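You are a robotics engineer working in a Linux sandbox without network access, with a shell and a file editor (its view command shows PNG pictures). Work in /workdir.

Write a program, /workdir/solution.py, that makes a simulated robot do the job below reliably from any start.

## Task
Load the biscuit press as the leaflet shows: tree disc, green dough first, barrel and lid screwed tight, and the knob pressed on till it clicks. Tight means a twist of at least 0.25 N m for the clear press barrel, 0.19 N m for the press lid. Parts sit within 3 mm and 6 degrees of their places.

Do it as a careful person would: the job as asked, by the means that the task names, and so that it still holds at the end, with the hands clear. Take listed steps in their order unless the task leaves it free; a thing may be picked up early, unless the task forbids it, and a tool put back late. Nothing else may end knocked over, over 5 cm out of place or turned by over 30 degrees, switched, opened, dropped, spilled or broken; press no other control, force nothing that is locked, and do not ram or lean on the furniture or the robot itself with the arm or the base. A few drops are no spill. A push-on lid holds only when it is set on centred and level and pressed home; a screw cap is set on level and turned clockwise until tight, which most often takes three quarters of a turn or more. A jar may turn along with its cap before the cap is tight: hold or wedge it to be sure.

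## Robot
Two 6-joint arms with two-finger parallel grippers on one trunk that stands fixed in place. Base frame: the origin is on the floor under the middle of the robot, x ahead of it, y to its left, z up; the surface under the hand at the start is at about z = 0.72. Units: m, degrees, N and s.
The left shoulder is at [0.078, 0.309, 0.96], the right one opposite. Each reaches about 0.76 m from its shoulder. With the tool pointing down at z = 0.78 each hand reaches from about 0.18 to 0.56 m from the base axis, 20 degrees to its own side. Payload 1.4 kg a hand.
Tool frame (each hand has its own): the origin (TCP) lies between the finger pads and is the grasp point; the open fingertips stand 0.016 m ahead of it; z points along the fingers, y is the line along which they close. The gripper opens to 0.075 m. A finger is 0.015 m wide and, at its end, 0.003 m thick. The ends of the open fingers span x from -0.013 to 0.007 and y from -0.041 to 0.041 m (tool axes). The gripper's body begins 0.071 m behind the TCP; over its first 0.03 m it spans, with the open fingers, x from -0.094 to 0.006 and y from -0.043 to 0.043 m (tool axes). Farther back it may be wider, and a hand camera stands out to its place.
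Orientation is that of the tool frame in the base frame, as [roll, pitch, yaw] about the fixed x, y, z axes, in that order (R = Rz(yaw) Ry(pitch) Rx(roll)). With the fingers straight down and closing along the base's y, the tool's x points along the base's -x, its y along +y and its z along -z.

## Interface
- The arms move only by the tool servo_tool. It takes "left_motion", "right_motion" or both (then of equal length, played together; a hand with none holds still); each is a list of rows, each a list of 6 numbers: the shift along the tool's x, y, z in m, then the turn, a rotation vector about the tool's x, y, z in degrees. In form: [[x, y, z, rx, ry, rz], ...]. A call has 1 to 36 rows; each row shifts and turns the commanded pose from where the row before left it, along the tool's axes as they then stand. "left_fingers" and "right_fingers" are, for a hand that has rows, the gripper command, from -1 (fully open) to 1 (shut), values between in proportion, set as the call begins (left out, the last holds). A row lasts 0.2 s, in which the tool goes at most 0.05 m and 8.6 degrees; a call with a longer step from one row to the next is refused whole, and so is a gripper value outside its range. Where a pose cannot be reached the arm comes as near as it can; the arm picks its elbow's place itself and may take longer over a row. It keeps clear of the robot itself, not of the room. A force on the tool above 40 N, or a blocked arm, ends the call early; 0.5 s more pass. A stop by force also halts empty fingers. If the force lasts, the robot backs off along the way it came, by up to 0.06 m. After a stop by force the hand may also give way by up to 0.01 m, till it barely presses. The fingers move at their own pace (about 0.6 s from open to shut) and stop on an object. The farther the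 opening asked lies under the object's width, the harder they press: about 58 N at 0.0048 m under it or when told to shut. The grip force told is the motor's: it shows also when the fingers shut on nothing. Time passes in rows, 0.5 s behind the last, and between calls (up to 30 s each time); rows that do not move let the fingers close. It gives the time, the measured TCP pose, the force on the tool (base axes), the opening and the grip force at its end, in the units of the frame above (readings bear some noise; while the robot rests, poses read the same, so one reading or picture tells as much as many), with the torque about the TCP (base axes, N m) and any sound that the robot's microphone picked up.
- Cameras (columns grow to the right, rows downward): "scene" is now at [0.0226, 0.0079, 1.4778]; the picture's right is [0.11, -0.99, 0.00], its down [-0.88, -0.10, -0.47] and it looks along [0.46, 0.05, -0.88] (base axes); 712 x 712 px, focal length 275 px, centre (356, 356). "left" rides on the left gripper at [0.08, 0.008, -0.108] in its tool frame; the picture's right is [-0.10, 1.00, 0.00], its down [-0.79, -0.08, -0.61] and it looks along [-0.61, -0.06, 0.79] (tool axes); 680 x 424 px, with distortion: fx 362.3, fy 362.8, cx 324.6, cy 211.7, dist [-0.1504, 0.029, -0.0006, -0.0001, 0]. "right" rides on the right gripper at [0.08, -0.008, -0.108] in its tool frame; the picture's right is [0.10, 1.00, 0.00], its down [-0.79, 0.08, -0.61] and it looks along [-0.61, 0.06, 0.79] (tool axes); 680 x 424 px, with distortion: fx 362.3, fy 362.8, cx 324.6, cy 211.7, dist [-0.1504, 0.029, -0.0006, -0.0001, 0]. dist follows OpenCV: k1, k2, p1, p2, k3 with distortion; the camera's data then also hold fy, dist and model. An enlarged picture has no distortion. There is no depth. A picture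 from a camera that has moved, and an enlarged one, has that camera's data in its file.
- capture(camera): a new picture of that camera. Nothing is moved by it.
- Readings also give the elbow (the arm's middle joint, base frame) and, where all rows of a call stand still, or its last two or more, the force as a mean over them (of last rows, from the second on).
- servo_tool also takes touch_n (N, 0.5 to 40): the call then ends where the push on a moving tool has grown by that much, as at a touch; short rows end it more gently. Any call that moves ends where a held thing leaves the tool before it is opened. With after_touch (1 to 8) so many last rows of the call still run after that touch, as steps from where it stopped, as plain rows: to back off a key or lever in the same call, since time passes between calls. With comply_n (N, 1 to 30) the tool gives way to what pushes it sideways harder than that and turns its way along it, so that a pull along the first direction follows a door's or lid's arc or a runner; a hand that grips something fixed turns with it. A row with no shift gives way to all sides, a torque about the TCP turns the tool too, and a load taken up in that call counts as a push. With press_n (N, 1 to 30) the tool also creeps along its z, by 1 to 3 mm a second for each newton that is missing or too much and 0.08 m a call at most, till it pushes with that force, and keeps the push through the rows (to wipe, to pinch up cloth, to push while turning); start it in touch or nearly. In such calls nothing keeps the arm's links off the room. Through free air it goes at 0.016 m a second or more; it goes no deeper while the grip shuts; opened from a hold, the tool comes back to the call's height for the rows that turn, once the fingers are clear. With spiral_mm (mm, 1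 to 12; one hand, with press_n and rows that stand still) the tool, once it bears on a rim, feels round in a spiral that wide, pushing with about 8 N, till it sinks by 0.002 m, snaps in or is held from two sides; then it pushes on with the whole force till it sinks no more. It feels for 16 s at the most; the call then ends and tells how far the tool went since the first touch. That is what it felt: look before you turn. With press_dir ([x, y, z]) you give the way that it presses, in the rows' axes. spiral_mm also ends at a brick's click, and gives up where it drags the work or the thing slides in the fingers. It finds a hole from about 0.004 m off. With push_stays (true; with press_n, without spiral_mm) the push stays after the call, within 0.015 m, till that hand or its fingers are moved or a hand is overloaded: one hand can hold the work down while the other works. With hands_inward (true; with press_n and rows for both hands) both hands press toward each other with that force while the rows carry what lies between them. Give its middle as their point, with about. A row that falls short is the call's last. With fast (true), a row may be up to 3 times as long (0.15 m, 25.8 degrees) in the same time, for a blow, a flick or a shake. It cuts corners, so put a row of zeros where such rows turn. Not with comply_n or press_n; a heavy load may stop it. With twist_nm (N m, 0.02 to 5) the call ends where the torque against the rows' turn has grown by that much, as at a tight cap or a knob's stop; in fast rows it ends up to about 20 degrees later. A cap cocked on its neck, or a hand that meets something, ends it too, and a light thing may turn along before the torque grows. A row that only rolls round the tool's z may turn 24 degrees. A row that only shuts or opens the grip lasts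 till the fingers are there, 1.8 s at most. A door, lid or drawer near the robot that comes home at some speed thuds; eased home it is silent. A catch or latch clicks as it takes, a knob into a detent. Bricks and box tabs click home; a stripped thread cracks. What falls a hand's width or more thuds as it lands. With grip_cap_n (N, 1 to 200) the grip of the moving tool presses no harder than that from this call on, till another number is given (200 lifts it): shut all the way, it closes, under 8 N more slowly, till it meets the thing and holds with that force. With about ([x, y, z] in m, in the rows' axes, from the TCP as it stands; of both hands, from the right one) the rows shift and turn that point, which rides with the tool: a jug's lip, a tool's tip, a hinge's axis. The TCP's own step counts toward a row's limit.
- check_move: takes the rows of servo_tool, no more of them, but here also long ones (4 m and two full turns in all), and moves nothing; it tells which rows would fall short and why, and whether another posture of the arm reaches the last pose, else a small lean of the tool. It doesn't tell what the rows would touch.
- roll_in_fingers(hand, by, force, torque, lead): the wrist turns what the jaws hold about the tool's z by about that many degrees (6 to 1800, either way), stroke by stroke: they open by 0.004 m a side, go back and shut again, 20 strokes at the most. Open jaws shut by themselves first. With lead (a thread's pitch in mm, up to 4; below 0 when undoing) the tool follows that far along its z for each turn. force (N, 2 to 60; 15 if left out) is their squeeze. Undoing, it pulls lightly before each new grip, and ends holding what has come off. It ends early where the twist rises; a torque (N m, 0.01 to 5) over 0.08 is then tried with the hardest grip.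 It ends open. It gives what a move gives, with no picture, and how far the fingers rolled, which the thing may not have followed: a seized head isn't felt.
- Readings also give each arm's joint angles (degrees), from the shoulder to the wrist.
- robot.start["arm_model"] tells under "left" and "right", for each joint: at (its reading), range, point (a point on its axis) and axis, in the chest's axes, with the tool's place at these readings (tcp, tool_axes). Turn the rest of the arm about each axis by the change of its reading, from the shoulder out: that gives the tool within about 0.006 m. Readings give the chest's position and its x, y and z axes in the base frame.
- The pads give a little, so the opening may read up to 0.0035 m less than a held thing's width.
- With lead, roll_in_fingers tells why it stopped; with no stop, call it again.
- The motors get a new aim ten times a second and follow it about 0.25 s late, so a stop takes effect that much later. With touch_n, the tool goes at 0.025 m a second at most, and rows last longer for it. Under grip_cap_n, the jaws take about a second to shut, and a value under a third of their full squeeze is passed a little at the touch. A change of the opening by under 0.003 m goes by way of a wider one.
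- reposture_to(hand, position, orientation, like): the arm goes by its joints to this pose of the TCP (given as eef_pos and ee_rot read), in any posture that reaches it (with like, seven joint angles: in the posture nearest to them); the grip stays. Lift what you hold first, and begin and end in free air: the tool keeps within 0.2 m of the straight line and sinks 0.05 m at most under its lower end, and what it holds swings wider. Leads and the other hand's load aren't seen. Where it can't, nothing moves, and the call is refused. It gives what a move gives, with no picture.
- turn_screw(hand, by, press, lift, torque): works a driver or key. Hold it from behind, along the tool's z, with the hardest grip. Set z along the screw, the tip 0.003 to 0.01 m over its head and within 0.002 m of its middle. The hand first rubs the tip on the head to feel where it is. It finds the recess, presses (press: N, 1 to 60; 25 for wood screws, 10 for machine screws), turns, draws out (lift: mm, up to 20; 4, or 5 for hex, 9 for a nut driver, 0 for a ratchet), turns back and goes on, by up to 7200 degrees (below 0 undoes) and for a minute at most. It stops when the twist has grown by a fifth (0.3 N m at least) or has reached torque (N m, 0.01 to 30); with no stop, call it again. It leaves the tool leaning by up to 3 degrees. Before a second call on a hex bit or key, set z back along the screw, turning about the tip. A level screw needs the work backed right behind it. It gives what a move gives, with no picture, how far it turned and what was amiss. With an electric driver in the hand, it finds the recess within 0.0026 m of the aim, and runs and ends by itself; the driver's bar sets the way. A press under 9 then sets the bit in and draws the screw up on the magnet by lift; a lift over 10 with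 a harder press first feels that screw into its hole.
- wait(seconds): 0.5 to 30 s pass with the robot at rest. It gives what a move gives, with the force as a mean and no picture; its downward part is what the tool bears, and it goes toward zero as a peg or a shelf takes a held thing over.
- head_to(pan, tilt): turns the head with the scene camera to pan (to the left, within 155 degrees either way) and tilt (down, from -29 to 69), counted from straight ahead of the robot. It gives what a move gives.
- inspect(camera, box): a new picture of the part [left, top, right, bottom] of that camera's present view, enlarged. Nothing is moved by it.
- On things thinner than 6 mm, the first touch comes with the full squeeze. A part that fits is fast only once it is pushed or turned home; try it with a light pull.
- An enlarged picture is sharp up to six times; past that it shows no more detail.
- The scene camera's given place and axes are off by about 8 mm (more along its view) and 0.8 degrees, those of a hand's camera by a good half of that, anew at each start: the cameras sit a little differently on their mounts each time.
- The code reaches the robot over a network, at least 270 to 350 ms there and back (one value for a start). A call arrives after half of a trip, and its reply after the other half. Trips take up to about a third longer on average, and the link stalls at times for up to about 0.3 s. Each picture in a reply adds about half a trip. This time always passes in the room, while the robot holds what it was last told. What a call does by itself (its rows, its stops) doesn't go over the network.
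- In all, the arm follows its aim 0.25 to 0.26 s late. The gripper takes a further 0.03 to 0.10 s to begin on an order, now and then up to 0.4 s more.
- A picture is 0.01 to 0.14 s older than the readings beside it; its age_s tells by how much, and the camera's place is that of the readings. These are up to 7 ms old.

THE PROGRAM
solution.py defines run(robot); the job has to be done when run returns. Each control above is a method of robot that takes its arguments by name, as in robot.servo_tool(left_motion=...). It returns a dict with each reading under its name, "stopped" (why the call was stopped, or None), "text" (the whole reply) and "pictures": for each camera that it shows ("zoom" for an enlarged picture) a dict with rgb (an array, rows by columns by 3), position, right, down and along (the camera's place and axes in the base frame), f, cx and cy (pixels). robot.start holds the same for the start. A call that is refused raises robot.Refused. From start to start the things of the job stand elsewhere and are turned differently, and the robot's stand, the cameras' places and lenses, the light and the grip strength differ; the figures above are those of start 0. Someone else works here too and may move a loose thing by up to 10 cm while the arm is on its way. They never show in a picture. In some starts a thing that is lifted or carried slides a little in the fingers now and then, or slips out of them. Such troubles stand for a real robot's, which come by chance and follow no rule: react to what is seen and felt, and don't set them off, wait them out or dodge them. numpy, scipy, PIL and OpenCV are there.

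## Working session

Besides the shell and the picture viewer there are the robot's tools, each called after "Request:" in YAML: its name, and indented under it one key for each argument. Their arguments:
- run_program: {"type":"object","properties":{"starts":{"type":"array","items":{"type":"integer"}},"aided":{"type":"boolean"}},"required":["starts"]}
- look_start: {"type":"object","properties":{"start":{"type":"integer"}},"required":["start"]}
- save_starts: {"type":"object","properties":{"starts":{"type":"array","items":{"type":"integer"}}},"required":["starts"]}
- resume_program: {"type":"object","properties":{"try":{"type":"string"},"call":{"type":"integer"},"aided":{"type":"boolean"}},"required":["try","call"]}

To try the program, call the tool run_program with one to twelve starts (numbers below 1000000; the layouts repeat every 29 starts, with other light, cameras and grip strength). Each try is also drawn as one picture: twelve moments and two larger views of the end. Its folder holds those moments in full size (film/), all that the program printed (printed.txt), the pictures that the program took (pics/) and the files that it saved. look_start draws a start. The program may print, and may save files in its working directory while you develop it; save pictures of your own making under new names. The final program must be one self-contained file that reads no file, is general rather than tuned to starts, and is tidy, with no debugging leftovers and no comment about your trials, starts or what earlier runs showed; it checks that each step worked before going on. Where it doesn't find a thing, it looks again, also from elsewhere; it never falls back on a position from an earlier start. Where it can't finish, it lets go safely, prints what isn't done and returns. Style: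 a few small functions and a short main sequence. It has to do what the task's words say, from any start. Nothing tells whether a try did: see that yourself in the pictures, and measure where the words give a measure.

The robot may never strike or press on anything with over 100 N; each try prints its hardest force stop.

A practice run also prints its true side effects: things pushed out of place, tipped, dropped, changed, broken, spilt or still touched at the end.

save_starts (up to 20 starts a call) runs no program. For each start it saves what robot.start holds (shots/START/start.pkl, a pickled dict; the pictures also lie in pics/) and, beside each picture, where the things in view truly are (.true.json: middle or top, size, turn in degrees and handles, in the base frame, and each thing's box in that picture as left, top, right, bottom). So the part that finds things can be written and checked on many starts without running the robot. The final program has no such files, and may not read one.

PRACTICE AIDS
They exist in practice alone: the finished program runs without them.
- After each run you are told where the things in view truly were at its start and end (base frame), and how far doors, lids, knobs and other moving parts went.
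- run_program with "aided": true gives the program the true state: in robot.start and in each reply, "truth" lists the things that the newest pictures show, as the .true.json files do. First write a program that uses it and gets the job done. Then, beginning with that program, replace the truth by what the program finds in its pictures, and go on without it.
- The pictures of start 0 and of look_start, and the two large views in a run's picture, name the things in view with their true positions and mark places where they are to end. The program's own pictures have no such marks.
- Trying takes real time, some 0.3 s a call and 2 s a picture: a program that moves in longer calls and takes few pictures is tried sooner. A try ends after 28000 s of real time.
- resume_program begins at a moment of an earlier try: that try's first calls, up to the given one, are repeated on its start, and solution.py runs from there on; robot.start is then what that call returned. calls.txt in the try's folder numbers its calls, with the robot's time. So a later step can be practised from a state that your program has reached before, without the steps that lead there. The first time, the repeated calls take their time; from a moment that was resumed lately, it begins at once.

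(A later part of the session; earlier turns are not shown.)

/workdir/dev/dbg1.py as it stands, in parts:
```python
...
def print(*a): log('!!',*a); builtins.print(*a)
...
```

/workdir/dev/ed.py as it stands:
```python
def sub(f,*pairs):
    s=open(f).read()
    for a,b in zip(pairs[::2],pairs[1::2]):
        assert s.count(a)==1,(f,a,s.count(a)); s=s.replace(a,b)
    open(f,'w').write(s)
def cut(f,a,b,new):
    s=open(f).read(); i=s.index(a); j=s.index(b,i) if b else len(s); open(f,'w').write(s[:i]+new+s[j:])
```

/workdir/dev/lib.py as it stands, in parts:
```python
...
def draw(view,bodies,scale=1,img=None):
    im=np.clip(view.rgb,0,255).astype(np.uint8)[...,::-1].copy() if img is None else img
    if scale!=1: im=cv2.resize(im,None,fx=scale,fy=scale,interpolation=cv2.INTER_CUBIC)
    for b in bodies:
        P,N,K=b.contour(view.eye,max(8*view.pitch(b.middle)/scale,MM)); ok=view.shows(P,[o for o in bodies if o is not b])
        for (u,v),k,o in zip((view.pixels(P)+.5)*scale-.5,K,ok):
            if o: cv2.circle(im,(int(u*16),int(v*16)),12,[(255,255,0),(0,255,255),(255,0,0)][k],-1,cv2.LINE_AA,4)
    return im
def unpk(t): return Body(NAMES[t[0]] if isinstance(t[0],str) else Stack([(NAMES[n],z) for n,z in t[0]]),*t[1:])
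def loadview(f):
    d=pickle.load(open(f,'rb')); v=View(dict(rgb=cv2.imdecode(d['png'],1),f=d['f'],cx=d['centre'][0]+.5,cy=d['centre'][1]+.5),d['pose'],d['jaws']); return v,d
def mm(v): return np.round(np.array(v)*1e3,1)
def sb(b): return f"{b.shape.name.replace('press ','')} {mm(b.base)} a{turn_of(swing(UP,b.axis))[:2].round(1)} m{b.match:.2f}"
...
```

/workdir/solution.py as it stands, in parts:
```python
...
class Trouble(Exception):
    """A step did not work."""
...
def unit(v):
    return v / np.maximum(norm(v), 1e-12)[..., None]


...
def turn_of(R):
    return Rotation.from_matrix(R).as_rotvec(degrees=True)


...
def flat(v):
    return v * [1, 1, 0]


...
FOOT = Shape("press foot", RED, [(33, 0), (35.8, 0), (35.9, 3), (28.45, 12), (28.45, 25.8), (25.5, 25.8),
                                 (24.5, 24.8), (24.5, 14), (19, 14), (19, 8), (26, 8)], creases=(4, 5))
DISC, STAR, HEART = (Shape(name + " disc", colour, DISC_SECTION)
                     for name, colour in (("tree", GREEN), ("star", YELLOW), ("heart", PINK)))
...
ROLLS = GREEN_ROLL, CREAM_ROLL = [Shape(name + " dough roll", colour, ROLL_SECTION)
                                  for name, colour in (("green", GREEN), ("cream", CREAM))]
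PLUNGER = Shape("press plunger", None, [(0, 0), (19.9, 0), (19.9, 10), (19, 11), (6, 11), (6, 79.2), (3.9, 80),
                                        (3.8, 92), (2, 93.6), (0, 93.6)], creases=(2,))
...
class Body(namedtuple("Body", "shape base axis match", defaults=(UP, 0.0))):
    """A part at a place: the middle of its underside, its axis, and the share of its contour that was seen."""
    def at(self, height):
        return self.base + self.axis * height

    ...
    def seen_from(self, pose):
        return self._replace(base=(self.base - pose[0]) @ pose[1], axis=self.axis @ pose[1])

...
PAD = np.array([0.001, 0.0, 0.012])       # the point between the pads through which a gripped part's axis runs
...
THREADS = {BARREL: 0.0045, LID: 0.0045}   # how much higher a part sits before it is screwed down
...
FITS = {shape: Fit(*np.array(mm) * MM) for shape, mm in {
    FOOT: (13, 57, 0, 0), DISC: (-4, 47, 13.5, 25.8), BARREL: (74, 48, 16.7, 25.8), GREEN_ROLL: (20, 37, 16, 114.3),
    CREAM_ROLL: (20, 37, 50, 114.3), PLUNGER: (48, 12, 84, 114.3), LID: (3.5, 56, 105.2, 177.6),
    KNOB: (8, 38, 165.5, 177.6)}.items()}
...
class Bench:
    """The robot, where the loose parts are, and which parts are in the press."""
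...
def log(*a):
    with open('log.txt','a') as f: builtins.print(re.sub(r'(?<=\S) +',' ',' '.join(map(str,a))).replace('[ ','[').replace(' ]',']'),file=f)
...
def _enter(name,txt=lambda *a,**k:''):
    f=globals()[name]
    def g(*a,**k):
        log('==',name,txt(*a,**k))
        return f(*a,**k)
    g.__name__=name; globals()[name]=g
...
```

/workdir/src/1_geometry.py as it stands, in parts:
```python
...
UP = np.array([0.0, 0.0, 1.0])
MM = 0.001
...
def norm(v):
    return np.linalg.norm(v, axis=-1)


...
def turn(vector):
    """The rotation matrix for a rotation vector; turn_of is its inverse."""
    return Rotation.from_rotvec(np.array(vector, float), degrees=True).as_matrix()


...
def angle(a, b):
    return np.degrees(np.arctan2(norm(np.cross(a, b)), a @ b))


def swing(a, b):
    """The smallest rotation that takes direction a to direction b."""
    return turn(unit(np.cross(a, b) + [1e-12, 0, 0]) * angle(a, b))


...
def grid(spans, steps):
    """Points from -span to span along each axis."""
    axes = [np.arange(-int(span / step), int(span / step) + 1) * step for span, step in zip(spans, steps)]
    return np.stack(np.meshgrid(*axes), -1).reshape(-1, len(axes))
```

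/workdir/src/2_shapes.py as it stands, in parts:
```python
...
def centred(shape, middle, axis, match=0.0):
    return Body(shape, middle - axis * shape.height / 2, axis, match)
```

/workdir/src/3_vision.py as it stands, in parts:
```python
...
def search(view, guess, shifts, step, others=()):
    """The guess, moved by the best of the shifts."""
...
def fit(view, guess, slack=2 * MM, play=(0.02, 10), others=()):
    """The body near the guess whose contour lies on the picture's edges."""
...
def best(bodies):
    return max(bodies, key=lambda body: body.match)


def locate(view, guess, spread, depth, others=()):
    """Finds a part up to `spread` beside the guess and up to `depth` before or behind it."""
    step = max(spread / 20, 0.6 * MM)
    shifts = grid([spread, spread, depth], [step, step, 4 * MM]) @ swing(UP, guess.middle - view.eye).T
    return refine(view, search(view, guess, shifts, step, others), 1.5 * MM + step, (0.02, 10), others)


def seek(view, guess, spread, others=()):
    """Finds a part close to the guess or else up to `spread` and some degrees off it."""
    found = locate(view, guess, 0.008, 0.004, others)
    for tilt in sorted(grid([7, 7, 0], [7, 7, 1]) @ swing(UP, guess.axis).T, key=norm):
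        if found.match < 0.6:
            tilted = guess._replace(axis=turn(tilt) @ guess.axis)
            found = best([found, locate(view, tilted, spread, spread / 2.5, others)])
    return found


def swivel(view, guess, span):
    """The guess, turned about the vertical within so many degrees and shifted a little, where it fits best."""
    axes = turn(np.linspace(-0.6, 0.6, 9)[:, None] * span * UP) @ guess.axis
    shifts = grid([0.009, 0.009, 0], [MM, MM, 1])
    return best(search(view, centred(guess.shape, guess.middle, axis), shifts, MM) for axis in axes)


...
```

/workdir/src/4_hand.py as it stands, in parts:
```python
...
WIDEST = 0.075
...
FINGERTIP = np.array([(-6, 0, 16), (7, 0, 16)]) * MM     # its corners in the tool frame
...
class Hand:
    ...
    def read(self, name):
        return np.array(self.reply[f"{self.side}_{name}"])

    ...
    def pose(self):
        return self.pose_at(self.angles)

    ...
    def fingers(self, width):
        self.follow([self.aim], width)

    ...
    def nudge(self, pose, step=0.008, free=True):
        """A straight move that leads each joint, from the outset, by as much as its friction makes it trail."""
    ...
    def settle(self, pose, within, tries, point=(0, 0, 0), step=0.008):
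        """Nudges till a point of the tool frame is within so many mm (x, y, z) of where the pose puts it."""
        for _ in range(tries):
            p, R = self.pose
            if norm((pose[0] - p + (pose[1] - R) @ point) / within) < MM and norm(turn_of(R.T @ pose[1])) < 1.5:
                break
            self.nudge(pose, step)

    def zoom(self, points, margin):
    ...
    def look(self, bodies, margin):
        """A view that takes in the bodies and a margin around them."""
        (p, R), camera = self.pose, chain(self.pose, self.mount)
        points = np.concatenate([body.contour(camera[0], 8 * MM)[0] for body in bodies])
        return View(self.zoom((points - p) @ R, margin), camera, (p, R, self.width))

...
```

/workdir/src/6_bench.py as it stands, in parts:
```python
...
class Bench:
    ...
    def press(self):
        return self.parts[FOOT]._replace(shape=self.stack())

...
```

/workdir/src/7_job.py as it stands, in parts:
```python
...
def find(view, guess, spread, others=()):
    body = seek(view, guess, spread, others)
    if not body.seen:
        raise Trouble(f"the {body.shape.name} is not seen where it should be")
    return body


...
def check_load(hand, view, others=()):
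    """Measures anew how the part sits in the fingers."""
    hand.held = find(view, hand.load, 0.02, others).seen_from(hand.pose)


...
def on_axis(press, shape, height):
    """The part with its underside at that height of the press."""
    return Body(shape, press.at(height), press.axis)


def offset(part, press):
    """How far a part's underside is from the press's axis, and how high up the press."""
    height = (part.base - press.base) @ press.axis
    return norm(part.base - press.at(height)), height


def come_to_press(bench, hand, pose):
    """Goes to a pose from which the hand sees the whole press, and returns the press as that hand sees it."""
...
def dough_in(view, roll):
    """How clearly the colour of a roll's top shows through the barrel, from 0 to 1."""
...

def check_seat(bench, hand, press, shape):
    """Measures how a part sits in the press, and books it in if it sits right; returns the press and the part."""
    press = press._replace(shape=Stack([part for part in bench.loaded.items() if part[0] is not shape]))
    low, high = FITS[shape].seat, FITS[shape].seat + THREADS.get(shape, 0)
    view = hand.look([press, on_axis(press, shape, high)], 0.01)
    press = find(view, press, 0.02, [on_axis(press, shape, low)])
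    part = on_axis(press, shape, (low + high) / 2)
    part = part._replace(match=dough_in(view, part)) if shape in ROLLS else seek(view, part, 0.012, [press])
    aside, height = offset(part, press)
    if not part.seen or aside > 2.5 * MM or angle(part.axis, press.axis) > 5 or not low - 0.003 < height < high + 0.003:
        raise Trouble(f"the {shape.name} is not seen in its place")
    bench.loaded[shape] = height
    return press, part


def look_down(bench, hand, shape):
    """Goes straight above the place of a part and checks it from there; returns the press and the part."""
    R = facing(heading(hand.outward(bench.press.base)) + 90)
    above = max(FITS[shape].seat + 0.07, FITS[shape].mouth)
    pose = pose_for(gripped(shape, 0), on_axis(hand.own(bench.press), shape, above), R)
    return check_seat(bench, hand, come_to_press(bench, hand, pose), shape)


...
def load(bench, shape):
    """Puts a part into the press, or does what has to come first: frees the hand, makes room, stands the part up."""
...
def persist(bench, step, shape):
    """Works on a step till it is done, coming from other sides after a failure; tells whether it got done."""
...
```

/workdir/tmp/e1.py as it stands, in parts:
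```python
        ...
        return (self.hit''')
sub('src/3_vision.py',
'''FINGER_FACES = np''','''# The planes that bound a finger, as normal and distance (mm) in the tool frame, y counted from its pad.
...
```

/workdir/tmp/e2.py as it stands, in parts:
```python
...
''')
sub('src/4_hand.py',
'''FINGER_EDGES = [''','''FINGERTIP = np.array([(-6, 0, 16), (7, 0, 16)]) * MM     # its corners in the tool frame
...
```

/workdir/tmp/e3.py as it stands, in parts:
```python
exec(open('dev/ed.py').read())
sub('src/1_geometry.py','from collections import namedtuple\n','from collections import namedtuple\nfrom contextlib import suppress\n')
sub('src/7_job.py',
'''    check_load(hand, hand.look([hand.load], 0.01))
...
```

```bash
cd /workdir && cat > dev/t42.py <<'E'
exec(open('/workdir/dev/lib.py').read())
def A(view, guess, spread, others=()):
    found = locate(view, guess, 0.008, 0.004, others)
    for tilt in sorted(grid([7, 7, 0], [7, 7, 1]) @ swing(UP, guess.axis).T, key=norm):
        if found.match < 0.8:
            found = best([found, locate(view, guess._replace(axis=turn(tilt) @ guess.axis), spread, spread / 2.5, others)])
    return found
def B(view, guess, spread, others=()):
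    found = best([locate(view, guess, 0.008, 0.004, others),fit(view,guess,2*MM,(.02,10),others)])
    for tilt in sorted(grid([7, 7, 0], [3.5, 3.5, 1]) @ swing(UP, guess.axis).T, key=norm):
        if found.match < 0.8:
            found = best([found, locate(view, centred(guess.shape,guess.middle,turn(tilt) @ guess.axis), spread, spread / 2.5, others)])
    return found
def C(view, guess, spread, others=()):
    found = locate(view, guess, 0.008, 0.004, others)
    for tilt in sorted(grid([7, 7, 0], [7, 7, 1]) @ swing(UP, guess.axis).T, key=norm):
        if found.match < 0.8:
            found = best([found, locate(view, centred(guess.shape,guess.middle,turn(tilt) @ guess.axis), spread, spread / 2.5, others),
               locate(view, centred(guess.shape,found.middle,turn(tilt/2) @ guess.axis), .004,.004, others)])
    return found
L=[]
for f in sorted(glob.glob('/workdir/runs/04[256]_*/v*.pkl')):
    r=pickle.load(open(f,'rb'))
    for k,x in enumerate(r['rec']):
        if 'guess' in x and isinstance(x['found'][0],str) and x['found'][0] not in('foot','barrel') and .3<x['found'][3]<.75: L.append((f,k))
print(len(L)); T=np.zeros(3)
for f,k in L:
    v,r=loadview(f); x=r['rec'][k]; g=unpk(x['guess']); o=[unpk(a) for a in x['others']]; old=unpk(x['found']); s=''
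    for i,F in enumerate((A,B,C)):
        t=time.time(); b=F(v,g,x['args'],o); T[i]+=time.time()-t; s+=f' | {b.match:.2f} {norm(b.middle-old.middle)*1e3:4.1f} {angle(b.axis,old.axis):4.1f}'
    print(f[14:-4].ljust(17),x['found'][0].ljust(7),'%.2f'%old.match,s)
print(T)
E
python3 dev/t42.py
```

```text
62
042_start0/v525   knob    0.74  | 0.79  2.3  1.7 | 0.79  2.3  1.7 | 0.79  2.3  1.7
042_start0/v533   knob    0.72  | 0.80  2.2  1.7 | 0.80  2.2  1.7 | 0.80  2.2  1.7
042_start0/v536   knob    0.70  | 0.81  2.2  1.7 | 0.81  2.2  1.6 | 0.81  2.2  1.6
042_start0/v539   knob    0.74  | 0.80  2.1  1.6 | 0.80  2.1  1.6 | 0.80  2.1  1.6
042_start12/v042  tree    0.60  | 0.98 27.7  7.7 | 0.98 27.7  7.7 | 0.98 27.7  7.7
042_start12/v254  green   0.75  | 0.86  0.5  1.3 | 0.84  0.3  0.5 | 0.83  0.1  0.4
042_start15/v396  lid     0.72  | 0.73  0.0  0.0 | 0.73  0.0  0.0 | 0.73  0.0  0.0
042_start15/v464  lid     0.74  | 0.76  0.0  0.2 | 0.76  0.0  0.2 | 0.76  0.0  0.2
042_start15/v515  lid     0.75  | 0.76  0.0  0.2 | 0.76  0.0  0.2 | 0.76  0.0  0.2
042_start16/v407  lid     0.73  | 0.79  0.1  0.4 | 0.78  0.1  0.4 | 0.78  0.1  0.4
042_start17/v349  plunger 0.73  | 0.74  0.1  0.0 | 0.83 13.6  5.0 | 0.78 11.1  8.5
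042_start18/v372  lid     0.41  | 0.41 25.6  8.7 | 0.46 25.3  8.2 | 0.44 21.6  9.4
042_start18/v372  lid     0.40  | 0.40  7.4 10.5 | 0.41  9.7  9.4 | 0.42 15.6  4.7
042_start31/v338  cream   0.73  | 0.73  0.0  0.0 | 0.73  0.0  0.0 | 0.74  0.0  0.3
042_start31/v387  plunger 0.71  | 0.81  1.3  2.4 | 0.82  0.4  0.4 | 0.81  0.3  0.4
042_start31/v395  lid     0.37  | 0.36  0.1  0.1 | 0.37  0.2  0.1 | 0.51 15.2  8.3
042_start31/v395  lid     0.53  | 0.53  0.0  0.2 | 0.51  0.1  0.7 | 0.54  0.1  0.6
042_start32/v447  lid     0.73  | 0.80  0.1  0.5 | 0.81  0.1  0.5 | 0.81  0.1  0.5
045_start33/v197  plunger 0.74  | 0.75  0.1  0.0 | 0.75  0.1  0.0 | 0.75  0.1  0.0
045_start35/v062  tree    0.61  | 0.90 18.2  2.2 | 0.90 18.2  2.2 | 0.97 15.0  3.5
045_start35/v085  tree    0.35  | 0.35  0.0  0.1 | 0.37 34.9 15.7 | 0.33 19.5  9.3
045_start36/v151  plunger 0.68  | 0.88  1.8  2.3 | 0.88  1.8  2.3 | 0.88  1.8  2.3
045_start36/v151  plunger 0.67  | 0.88  1.8  2.3 | 0.88  1.8  2.3 | 0.88  1.8  2.3
045_start36/v154  plunger 0.62  | 0.88  1.9  2.5 | 0.88  1.9  2.5 | 0.88  1.9  2.5
045_start36/v182  plunger 0.69  | 0.81  0.7  1.7 | 0.81  0.7  1.7 | 0.81  0.7  1.7
045_start36/v201  plunger 0.67  | 0.79  0.8  1.7 | 0.79  0.8  1.7 | 0.79  0.8  1.7
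045_start36/v216  plunger 0.64  | 0.78  2.4  3.6 | 0.78  2.4  3.5 | 0.78  2.4  3.5
045_start36/v229  plunger 0.67  | 0.69  0.1  0.1 | 0.70  0.1  0.1 | 0.69  0.1  0.1
045_start38/v143  plunger 0.69  | 0.70  0.6  0.0 | 0.80  1.6  2.9 | 0.80  1.6  2.9
045_start38/v143  plunger 0.70  | 0.70  0.1  0.1 | 0.80  1.7  2.9 | 0.80  1.7  2.9
045_start41/v180  plunger 0.68  | 0.70  0.1  0.1 | 0.84  1.8  1.8 | 0.83  1.7  1.9
046_start58/v353  plunger 0.65  | 0.64  0.1  0.0 | 0.76  4.4  3.2 | 0.77  3.2  5.1
046_start60/v359  cream   0.69  | 0.89  4.9 13.3 | 0.91  5.5 13.1 | 0.87  5.2 13.2
046_start60/v403  plunger 0.58  | 0.59  0.2  0.2 | 0.53  1.4  0.4 | 0.83 13.4  9.6
046_start60/v418  plunger 0.56  | 0.55  0.1  0.0 | 0.89  3.5  5.2 | 0.56 17.5  3.6
046_start60/v423  plunger 0.68  | 0.68  0.0  0.0 | 0.84  2.4  3.5 | 0.84  2.4  3.5
046_start62/v058  tree    0.61  | 0.99 16.5  4.2 | 0.99 16.5  4.2 | 0.99 16.5  4.2
046_start62/v061  tree    0.72  | 1.00 15.3  4.1 | 1.00 15.3  4.1 | 1.00 15.3  4.1
046_start62/v065  tree    0.69  | 1.00 11.5  4.7 | 1.00 11.5  4.7 | 1.00 11.4  4.7
046_start62/v068  tree    0.61  | 1.00  8.9  4.3 | 1.00  8.9  4.3 | 1.00  8.9  4.3
046_start62/v074  tree    0.65  | 1.00  8.9  4.4 | 1.00  9.0  4.4 | 1.00  8.9  4.4
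046_start62/v077  tree    0.67  | 0.62  0.1  0.0 | 0.64 18.3  6.1 | 0.68  2.5  8.7
046_start62/v153  tree    0.63  | 0.93  1.3  5.3 | 0.90  1.1  5.1 | 0.92  1.2  5.3
046_start62/v223  tree    0.64  | 0.91 19.4 17.2 | 0.90 19.4 17.2 | 0.77 13.6 13.9
046_start62/v328  tree    0.65  | 0.91 19.1 17.7 | 0.90 18.1 21.7 | 0.72 11.0 13.3
046_start62/v363  tree    0.68  | 0.92 17.2 19.3 | 0.88 18.2 19.6 | 0.88 18.2 19.6
046_start62/v398  tree    0.61  | 0.93 17.7 20.8 | 0.93 17.7 20.8 | 0.93 17.7 20.8
046_start62/v468  tree    0.66  | 0.73  8.6 12.2 | 0.90 19.4 17.5 | 0.90 19.4 17.5
046_start63/v272  cream   0.69  | 0.70  0.1  2.0 | 0.71  0.0  0.4 | 0.71  0.1  0.9
046_start63/v275  cream   0.72  | 0.73  0.0  0.5 | 0.73  0.0  0.4 | 0.73  0.0  0.3
046_start63/v343  lid     0.74  | 0.75  0.0  0.0 | 0.75  0.0  0.0 | 0.75  0.0  0.0
046_start63/v346  lid     0.75  | 0.75  0.0  0.1 | 0.75  0.0  0.0 | 0.75  0.0  0.1
046_start64/v268  cream   0.74  | 0.74  0.1  0.1 | 0.75  0.1  0.2 | 0.75  0.1  0.2
046_start64/v268  cream   0.74  | 0.74  1.9  4.7 | 0.74  0.0  0.0 | 0.74  0.0  0.0
046_start64/v352  plunger 0.72  | 0.72  0.2  0.2 | 0.76  1.7  2.7 | 0.86  2.1  1.1
046_start66/v283  cream   0.68  | 0.88  1.2  4.2 | 0.88  1.2  4.1 | 0.88  1.2  4.1
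046_start66/v461  lid     0.74  | 0.77  0.2  1.4 | 0.77  0.2  1.4 | 0.77  0.2  1.4
046_start67/v336  plunger 0.63  | 0.65  5.8  3.9 | 0.69  9.6  1.3 | 0.71  7.0  8.9
046_start69/v377  plunger 0.65  | 0.65  0.1  0.1 | 0.79  4.6  2.3 | 0.67  0.0  0.2
046_start71/v288  cream   0.73  | 0.76  0.1  0.5 | 0.76  0.1  0.3 | 0.76  0.1  0.3
046_start71/v291  cream   0.74  | 0.81  0.1  0.8 | 0.82  0.1  0.9 | 0.82  0.1  0.9
046_start72/v390  lid     0.75  | 0.77  0.0  0.2 | 0.78  0.0  0.2 | 0.78  0.0  0.2
[25.8753 56.2938 31.9341]
```

```bash
cd /workdir && cat > tmp/e4.py <<'E'
exec(open('dev/ed.py').read())
cut('src/3_vision.py','def seek(','def swivel(','''def seek(view, guess, spread, others=()):
    """Finds a part close to the guess or, as long as it fits only so-so, up to `spread` and some degrees off it."""
    found = locate(view, guess, 0.008, 0.004, others)
    for tilt in sorted(grid([7, 7, 0], [7, 7, 1]) @ swing(UP, guess.axis).T, key=norm):
        for middle, share, far in ((guess.middle, 1, spread), (found.middle, 0.5, 0.004)):
            if found.match < (0.6 if len(guess.shape.rings) else 0.78):
                tilted = centred(guess.shape, middle, turn(share * tilt) @ guess.axis)
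                found = best([found, locate(view, tilted, far, max(far / 2.5, 0.004), others)])
    return found


''')
E
python3 tmp/e4.py; cat > dev/t43.py <<'E'
exec(open('/workdir/dev/lib.py').read())
ims=[]
for a in sys.argv[1:]:
    f,name=a.split(':'); v,r=loadview(f'runs/{f}.pkl'); x=[x for x in r['rec'] if x['found'][0]==name][0]; g=unpk(x['guess']); o=[unpk(a) for a in x['others']]
    b=seek(v,g,x['args'],o); print(f,sb(g),'|',sb(unpk(x['found'])),'|',sb(b)); ims.append(draw(v,[b]))
if len(ims)%2: ims.append(ims[0]*0)
cv2.imwrite('/workdir/tmp/m.png',np.vstack([np.hstack(ims[i:i+2]) for i in range(0,len(ims),2)]))
E
python3 dev/t43.py 046_start67/v336:plunger 046_start58/v353:plunger 042_start17/v349:plunger 046_start60/v403:plunger
```

```text
046_start67/v336 plunger [313.5 -18.6 807.5] a[0.1 0.1] m0.00 | plunger [313.6 -19.8 803.8] a[-4.9  1. ] m0.63 | plunger [316.7  -5.9 802.7] a[ 3.9 -0.9] m0.71
046_start58/v353 plunger [342.2 -12.  804.4] a[0.1 0. ] m0.00 | plunger [342.  -13.5 800.4] a[-3.8  0.7] m0.65 | plunger [342.7 -10.7 803.3] a[ 1.2 -0.5] m0.77
042_start17/v349 plunger [ 374.6 -100.4  806.8] a[0.4 0.1] m0.00 | plunger [376.2 -92.5 802.7] a[-4.   1.1] m0.73 | plunger [380.2 -75.  800.7] a[ 4.3 -0.8] m0.78
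046_start60/v403 plunger [ 324.3 -168.7  742.5] a[ 74.9 -66.5] m0.88 | plunger [ 330.7 -164.6  741.6] a[ 78.8 -76.3] m0.58 | plunger [ 325.  -171.3  741.9] a[ 74.5 -67.2] m0.83
```

View /workdir/tmp/m.png

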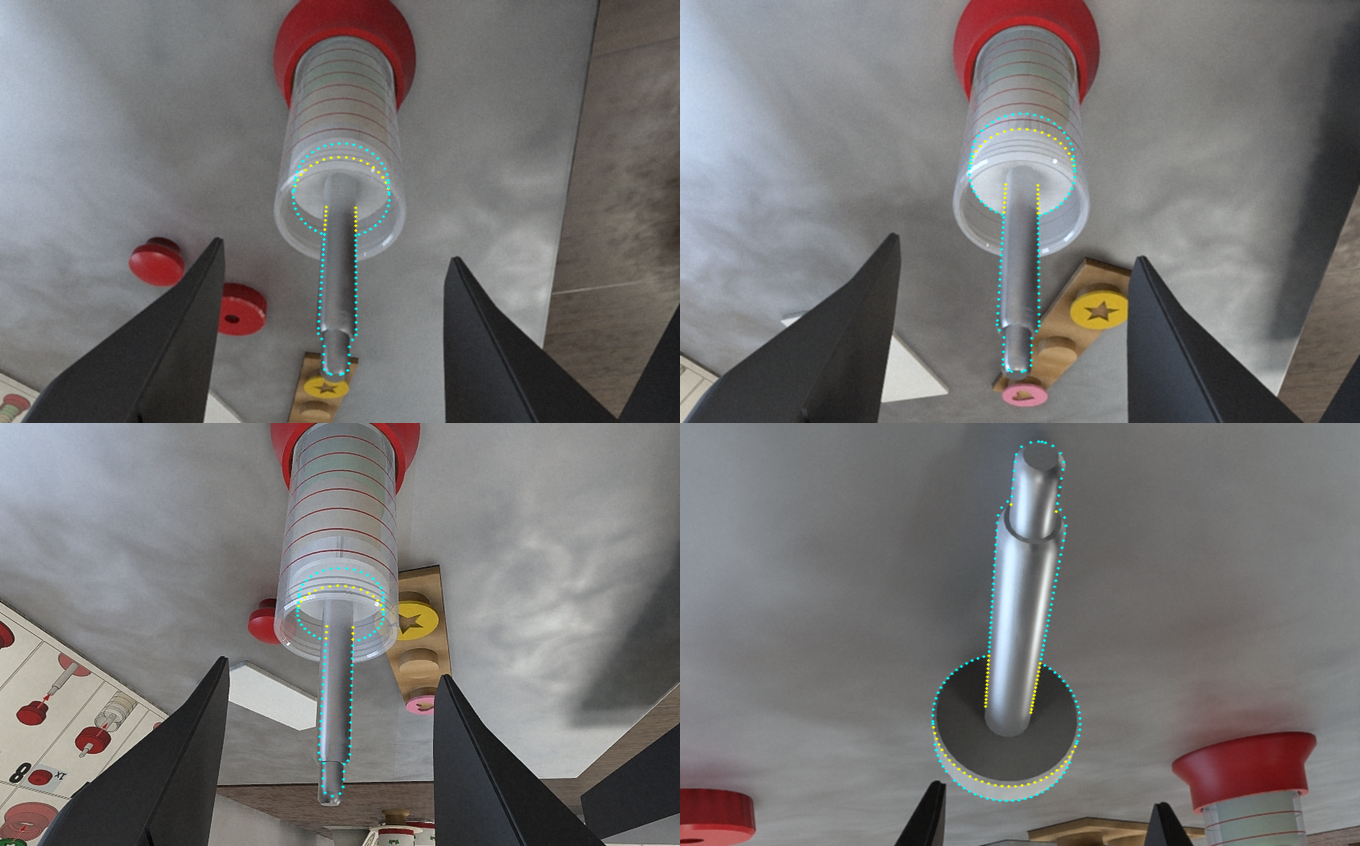

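```bash
cd /workdir && cat > dev/t44.py <<'E'
exec(open('/workdir/dev/lib.py').read())
for f in sorted(glob.glob('/workdir/runs/04[26]_*/v*.pkl')+glob.glob('/workdir/runs/03[45]_*/v*.pkl')):
    r=pickle.load(open(f,'rb'))
    for x in r['rec']:
        if 'guess' in x and x['found'][0]=='plunger' and x['args']==.012:
            v,_=loadview(f); g=unpk(x['guess']); press=unpk(x['others'][0]); old=unpk(x['found'])
            s=search(v,g,np.outer(np.arange(-10,31),press.axis)*MM,MM,[press]); b=fit(v,s,MM,(MM,1),[press])
            d=lambda b:'%.2f %s t%.1f'%(b.match,mm(offset(b,press)),angle(b.axis,press.axis))
            print(f[14:-4].ljust(17),d(old),'|',d(s),'|',d(b))
E
python3 dev/t44.py
```

```text
034_start1/v464   0.93 [ 2. 84.] t1.3 | 0.69 [ 0. 86.] t0.0 | 0.92 [ 0.9 85.2] t0.1
034_start2/v374   0.90 [ 9.6 77.5] t0.5 | 0.71 [ 0. 84.] t0.0 | 0.79 [ 0.6 85.1] t0.2
034_start2/v378   0.90 [ 0.6 84.6] t0.4 | 0.53 [ 0. 83.] t0.0 | 0.89 [ 0.6 84.4] t0.3
034_start3/v347   0.88 [ 1.8 83.7] t1.4 | 0.60 [ 0. 85.] t0.0 | 0.86 [ 0.8 85. ] t0.1
034_start4/v347   0.76 [ 0.5 85.8] t0.2 | 0.61 [ 0. 86.] t0.0 | 0.76 [ 0.5 85.8] t0.2
034_start5/v325   0.88 [ 1.1 85.7] t0.2 | 0.64 [ 0. 85.] t0.0 | 0.89 [ 0.9 85.5] t0.1
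034_start6/v435   0.88 [ 0.8 84.9] t0.1 | 0.49 [ 0. 85.] t0.0 | 0.88 [ 0.8 85. ] t0.1
035_start10/v315  0.62 [ 9.6 85.2] t7.8 | 0.65 [ 0. 85.] t0.0 | 0.77 [ 0.6 85.3] t0.0
035_start10/v321  0.73 [ 0.7 84.5] t0.1 | 0.60 [ 0. 83.] t0.0 | 0.71 [ 0.6 84. ] t0.1
035_start11/v346  0.87 [18.3 81. ] t1.3 | 0.59 [ 0. 85.] t0.0 | 0.67 [ 0.5 85.2] t0.1
035_start11/v350  0.81 [ 0.5 83.3] t0.3 | 0.69 [ 0. 84.] t0.0 | 0.80 [ 0.5 83.4] t0.2
035_start13/v356  0.82 [ 1.3 84.6] t0.3 | 0.47 [ 0. 85.] t0.0 | 0.80 [ 1. 85.] t0.1
035_start14/v372  0.88 [ 0.8 84. ] t0.8 | 0.63 [ 0. 85.] t0.0 | 0.84 [ 0.4 84.4] t0.1
035_start8/v352   0.70 [ 2.  84.5] t1.7 | 0.65 [ 0. 85.] t0.0 | 0.77 [ 0.5 85.3] t0.1
035_start9/v468   0.80 [14.4 77.6] t0.4 | 0.73 [ 0. 85.] t0.0 | 0.89 [ 0.8 85.2] t0.0
035_start9/v472   0.78 [ 1.2 84.5] t0.2 | 0.53 [ 0. 83.] t0.0 | 0.77 [ 1.1 84.3] t0.2
042_start0/v338   0.85 [ 9.  76.9] t0.9 | 0.67 [ 0. 84.] t0.0 | 0.72 [ 0.7 83.7] t0.4
042_start0/v342   0.81 [ 0.7 83.4] t0.3 | 0.54 [ 0. 83.] t0.0 | 0.81 [ 0.6 83.3] t0.2
042_start12/v377  0.91 [ 1.8 82.6] t0.7 | 0.72 [ 0. 85.] t0.0 | 0.88 [ 0.8 84.4] t0.2
042_start15/v383  0.87 [ 0.9 85. ] t0.5 | 0.73 [ 0. 84.] t0.0 | 0.88 [ 0.8 85.1] t0.3
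042_start16/v348  0.91 [ 0.7 85.5] t0.1 | 0.66 [ 0. 84.] t0.0 | 0.90 [ 0.5 85.3] t0.0
042_start17/v349  0.73 [ 8.1 79.9] t4.5 | 0.51 [ 0. 85.] t0.0 | 0.80 [ 0.4 84.8] t0.2
042_start17/v353  0.85 [ 0.9 84.4] t0.1 | 0.45 [ 0. 84.] t0.0 | 0.85 [ 0.9 84.3] t0.1
042_start18/v364  0.75 [ 0.7 84.2] t0.8 | 0.65 [ 0. 85.] t0.0 | 0.77 [ 0.5 84.9] t0.1
042_start30/v345  0.89 [ 0.7 85.5] t0.4 | 0.72 [ 0. 85.] t0.0 | 0.89 [ 0.6 85.4] t0.3
042_start31/v387  0.71 [ 0.8 84.4] t0.6 | 0.57 [ 0. 84.] t0.0 | 0.81 [ 0.6 84.7] t0.2
042_start32/v328  0.82 [ 0.8 83.9] t1.2 | 0.70 [ 0. 85.] t0.0 | 0.82 [ 0.7 85. ] t0.1
042_start7/v354   0.85 [ 7.8 82.2] t0.9 | 0.53 [ 0. 85.] t0.0 | 0.82 [ 0.5 85.2] t0.1
042_start7/v358   0.86 [ 0.5 85.1] t0.0 | 0.67 [ 0. 86.] t0.0 | 0.87 [ 0.6 85.2] t0.0
046_start58/v353  0.65 [ 1.4 80. ] t3.9 | 0.62 [ 0. 85.] t0.0 | 0.79 [ 0.4 84.9] t0.3
046_start58/v358  0.86 [ 1.  84.5] t0.1 | 0.46 [ 0. 84.] t0.0 | 0.85 [ 0.9 84.3] t0.1
046_start59/v366  0.88 [ 0.4 85.2] t0.2 | 0.73 [ 0. 85.] t0.0 | 0.90 [ 0.4 85.1] t0.2
046_start60/v500  0.90 [ 0.6 85. ] t0.3 | 0.64 [ 0. 85.] t0.0 | 0.90 [ 0.6 85.1] t0.2
046_start63/v326  0.86 [ 1.  84.5] t0.2 | 0.71 [ 0. 85.] t0.0 | 0.85 [ 1.  84.6] t0.2
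046_start64/v357  0.87 [ 0.4 85.2] t0.4 | 0.66 [ 0. 85.] t0.0 | 0.86 [ 0.4 85.2] t0.3
046_start66/v333  0.89 [ 0.3 85. ] t0.3 | 0.70 [ 0. 85.] t0.0 | 0.89 [ 0.2 84.9] t0.1
046_start67/v336  0.63 [ 1.2 80.3] t5.1 | 0.59 [ 0. 84.] t0.0 | 0.82 [ 0.9 83.6] t0.7
046_start67/v341  0.79 [ 1.1 84.7] t0.2 | 0.43 [ 0. 84.] t0.0 | 0.79 [ 1.  84.6] t0.2
046_start68/v307  0.85 [ 0.8 85.3] t0.1 | 0.64 [ 0. 85.] t0.0 | 0.85 [ 0.8 85.3] t0.1
046_start69/v382  0.84 [21.  82.1] t3.9 | 0.55 [ 0. 85.] t0.0 | 0.79 [ 0.2 84.9] t0.1
046_start69/v388  0.80 [ 0.5 83.1] t0.1 | 0.58 [ 0. 84.] t0.0 | 0.82 [ 0.5 83.1] t0.1
046_start71/v344  0.76 [ 1.3 83.1] t1.3 | 0.56 [ 0. 85.] t0.0 | 0.78 [ 0.3 85. ] t0.3
046_start72/v330  0.86 [ 1.4 83.5] t1.6 | 0.61 [ 0. 85.] t0.0 | 0.89 [ 0.6 85.2] t0.1
```

```bash
cd /workdir && cat > tmp/e5.py <<'E'
exec(open('dev/ed.py').read())
sub('src/7_job.py',
'''    """Measures anew how the part sits in the fingers."""
    hand.held = find(view, hand.load, 0.02, others).seen_from(hand.pose)
''','''    """Measures anew how the part sits in the fingers. It may have slid, but it has to be midway between them."""
    held = find(view, hand.load, 0.02, others).seen_from(hand.pose)
    if abs(held.at((PAD - held.base) @ held.axis)[1]) > 2.5 * MM:
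        raise Trouble(f"the {held.shape.name} is not seen between the fingers")
    hand.held = held
''',
'''def check_seat(bench''','''def measure(view, press, shape):
    """A part that has been put into the press. In the barrel, a roll is known by its colour, the plunger by height."""
    part = on_axis(press, shape, FITS[shape].seat + THREADS.get(shape, 0) / 2)
    if shape in ROLLS:
        return part._replace(match=dough_in(view, part))
    if shape is PLUNGER:
        part = search(view, part, np.outer(np.arange(-10, 31) * MM, press.axis), MM, [press])
        return fit(view, part, MM, (MM, 1), [press])
    return seek(view, part, 0.012, [press])


def check_seat(bench''',
'''    part = on_axis(press, shape, (low + high) / 2)
    part = part._replace(match=dough_in(view, part)) if shape in ROLLS else seek(view, part, 0.012, [press])
''','''    part = measure(view, press, shape)
''',
'''def look_down(bench''','''def flatten(hand, press):
    """If the disc leans in the foot, strokes its high side down and inward with the fingertips."""
    view, (p, R) = hand.look([press], 0.02), hand.pose
    disc = best(seek(view, Body(DISC, press.at(0.022), turn(tilt) @ UP), 0.012, [press])
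                for tilt in grid([22, 22, 0], [22, 22, 1]))
    if disc.seen and offset(disc, press)[1] > FITS[DISC].seat + 0.003:
        side = unit(flat(disc.base - press.base - 0.02 * disc.axis))
        high, low = (press.at(z) + side * r - R @ FINGERTIP.mean(0) for z, r in ((0.048, 0.017), (0.017, 0.006)))
        hand.fingers(0)
        hand.settle((high, R), (2, 2, 4), 4)
        hand.nudge((low, R), 0.003, free=False)
        hand.nudge((p, R))
        hand.fingers(WIDEST)


def look_down(bench''',
'''    return check_seat(bench, hand, come_to_press(bench, hand, pose), shape)
''','''    press = come_to_press(bench, hand, pose)
    if shape is DISC:
        flatten(hand, press)
    return check_seat(bench, hand, press, shape)
''')
sub('src/4_hand.py',
'''        """Nudges till a point of the tool frame is within so many mm (x, y, z) of where the pose puts it."""
        for _ in range(tries):
            p, R = self.pose
            if norm((pose[0] - p + (pose[1] - R) @ point) / within) < MM and norm(turn_of(R.T @ pose[1])) < 1.5:
                break
            self.nudge(pose, step)
''','''        """Nudges till a point of the tool frame is within so many mm (x, y, z) of its goal, or something resists."""
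        for _ in range(tries):
            p, R = self.pose
            if norm((pose[0] - p + (pose[1] - R) @ point) / within) < MM and norm(turn_of(R.T @ pose[1])) < 1.5:
                break
            self.nudge(pose, step)
            if self.read("force")[2] > 18:
                break
''')
E
python3 tmp/e5.py; cat > dev/xoff.py <<'E'

_hover=hover
def hover(hand,press,R,height,play,bias=0.):
    rng=np.random.default_rng(SPY.n+int(hand.pose[0][0]*1e5)); d=rng.uniform(.007,.014); b=turn(UP*rng.uniform(0,360))@[d,0,0]; log('== BIAS',mm(b))
    return _hover(hand,press,R,height,play*2,b)
def _run(robot):
    bench=Bench(robot); persist(bench,set_out,FOOT); log('!! RESULT',persist(bench,load,DISC))
_enter('flatten')
E
sh mk.sh dev/xoff.py; echo "LIMIT=700" >> solution.py; awk 'length>120 {print FILENAME": "FNR": "$0}' src/*.py
```

```text
(no output)
```

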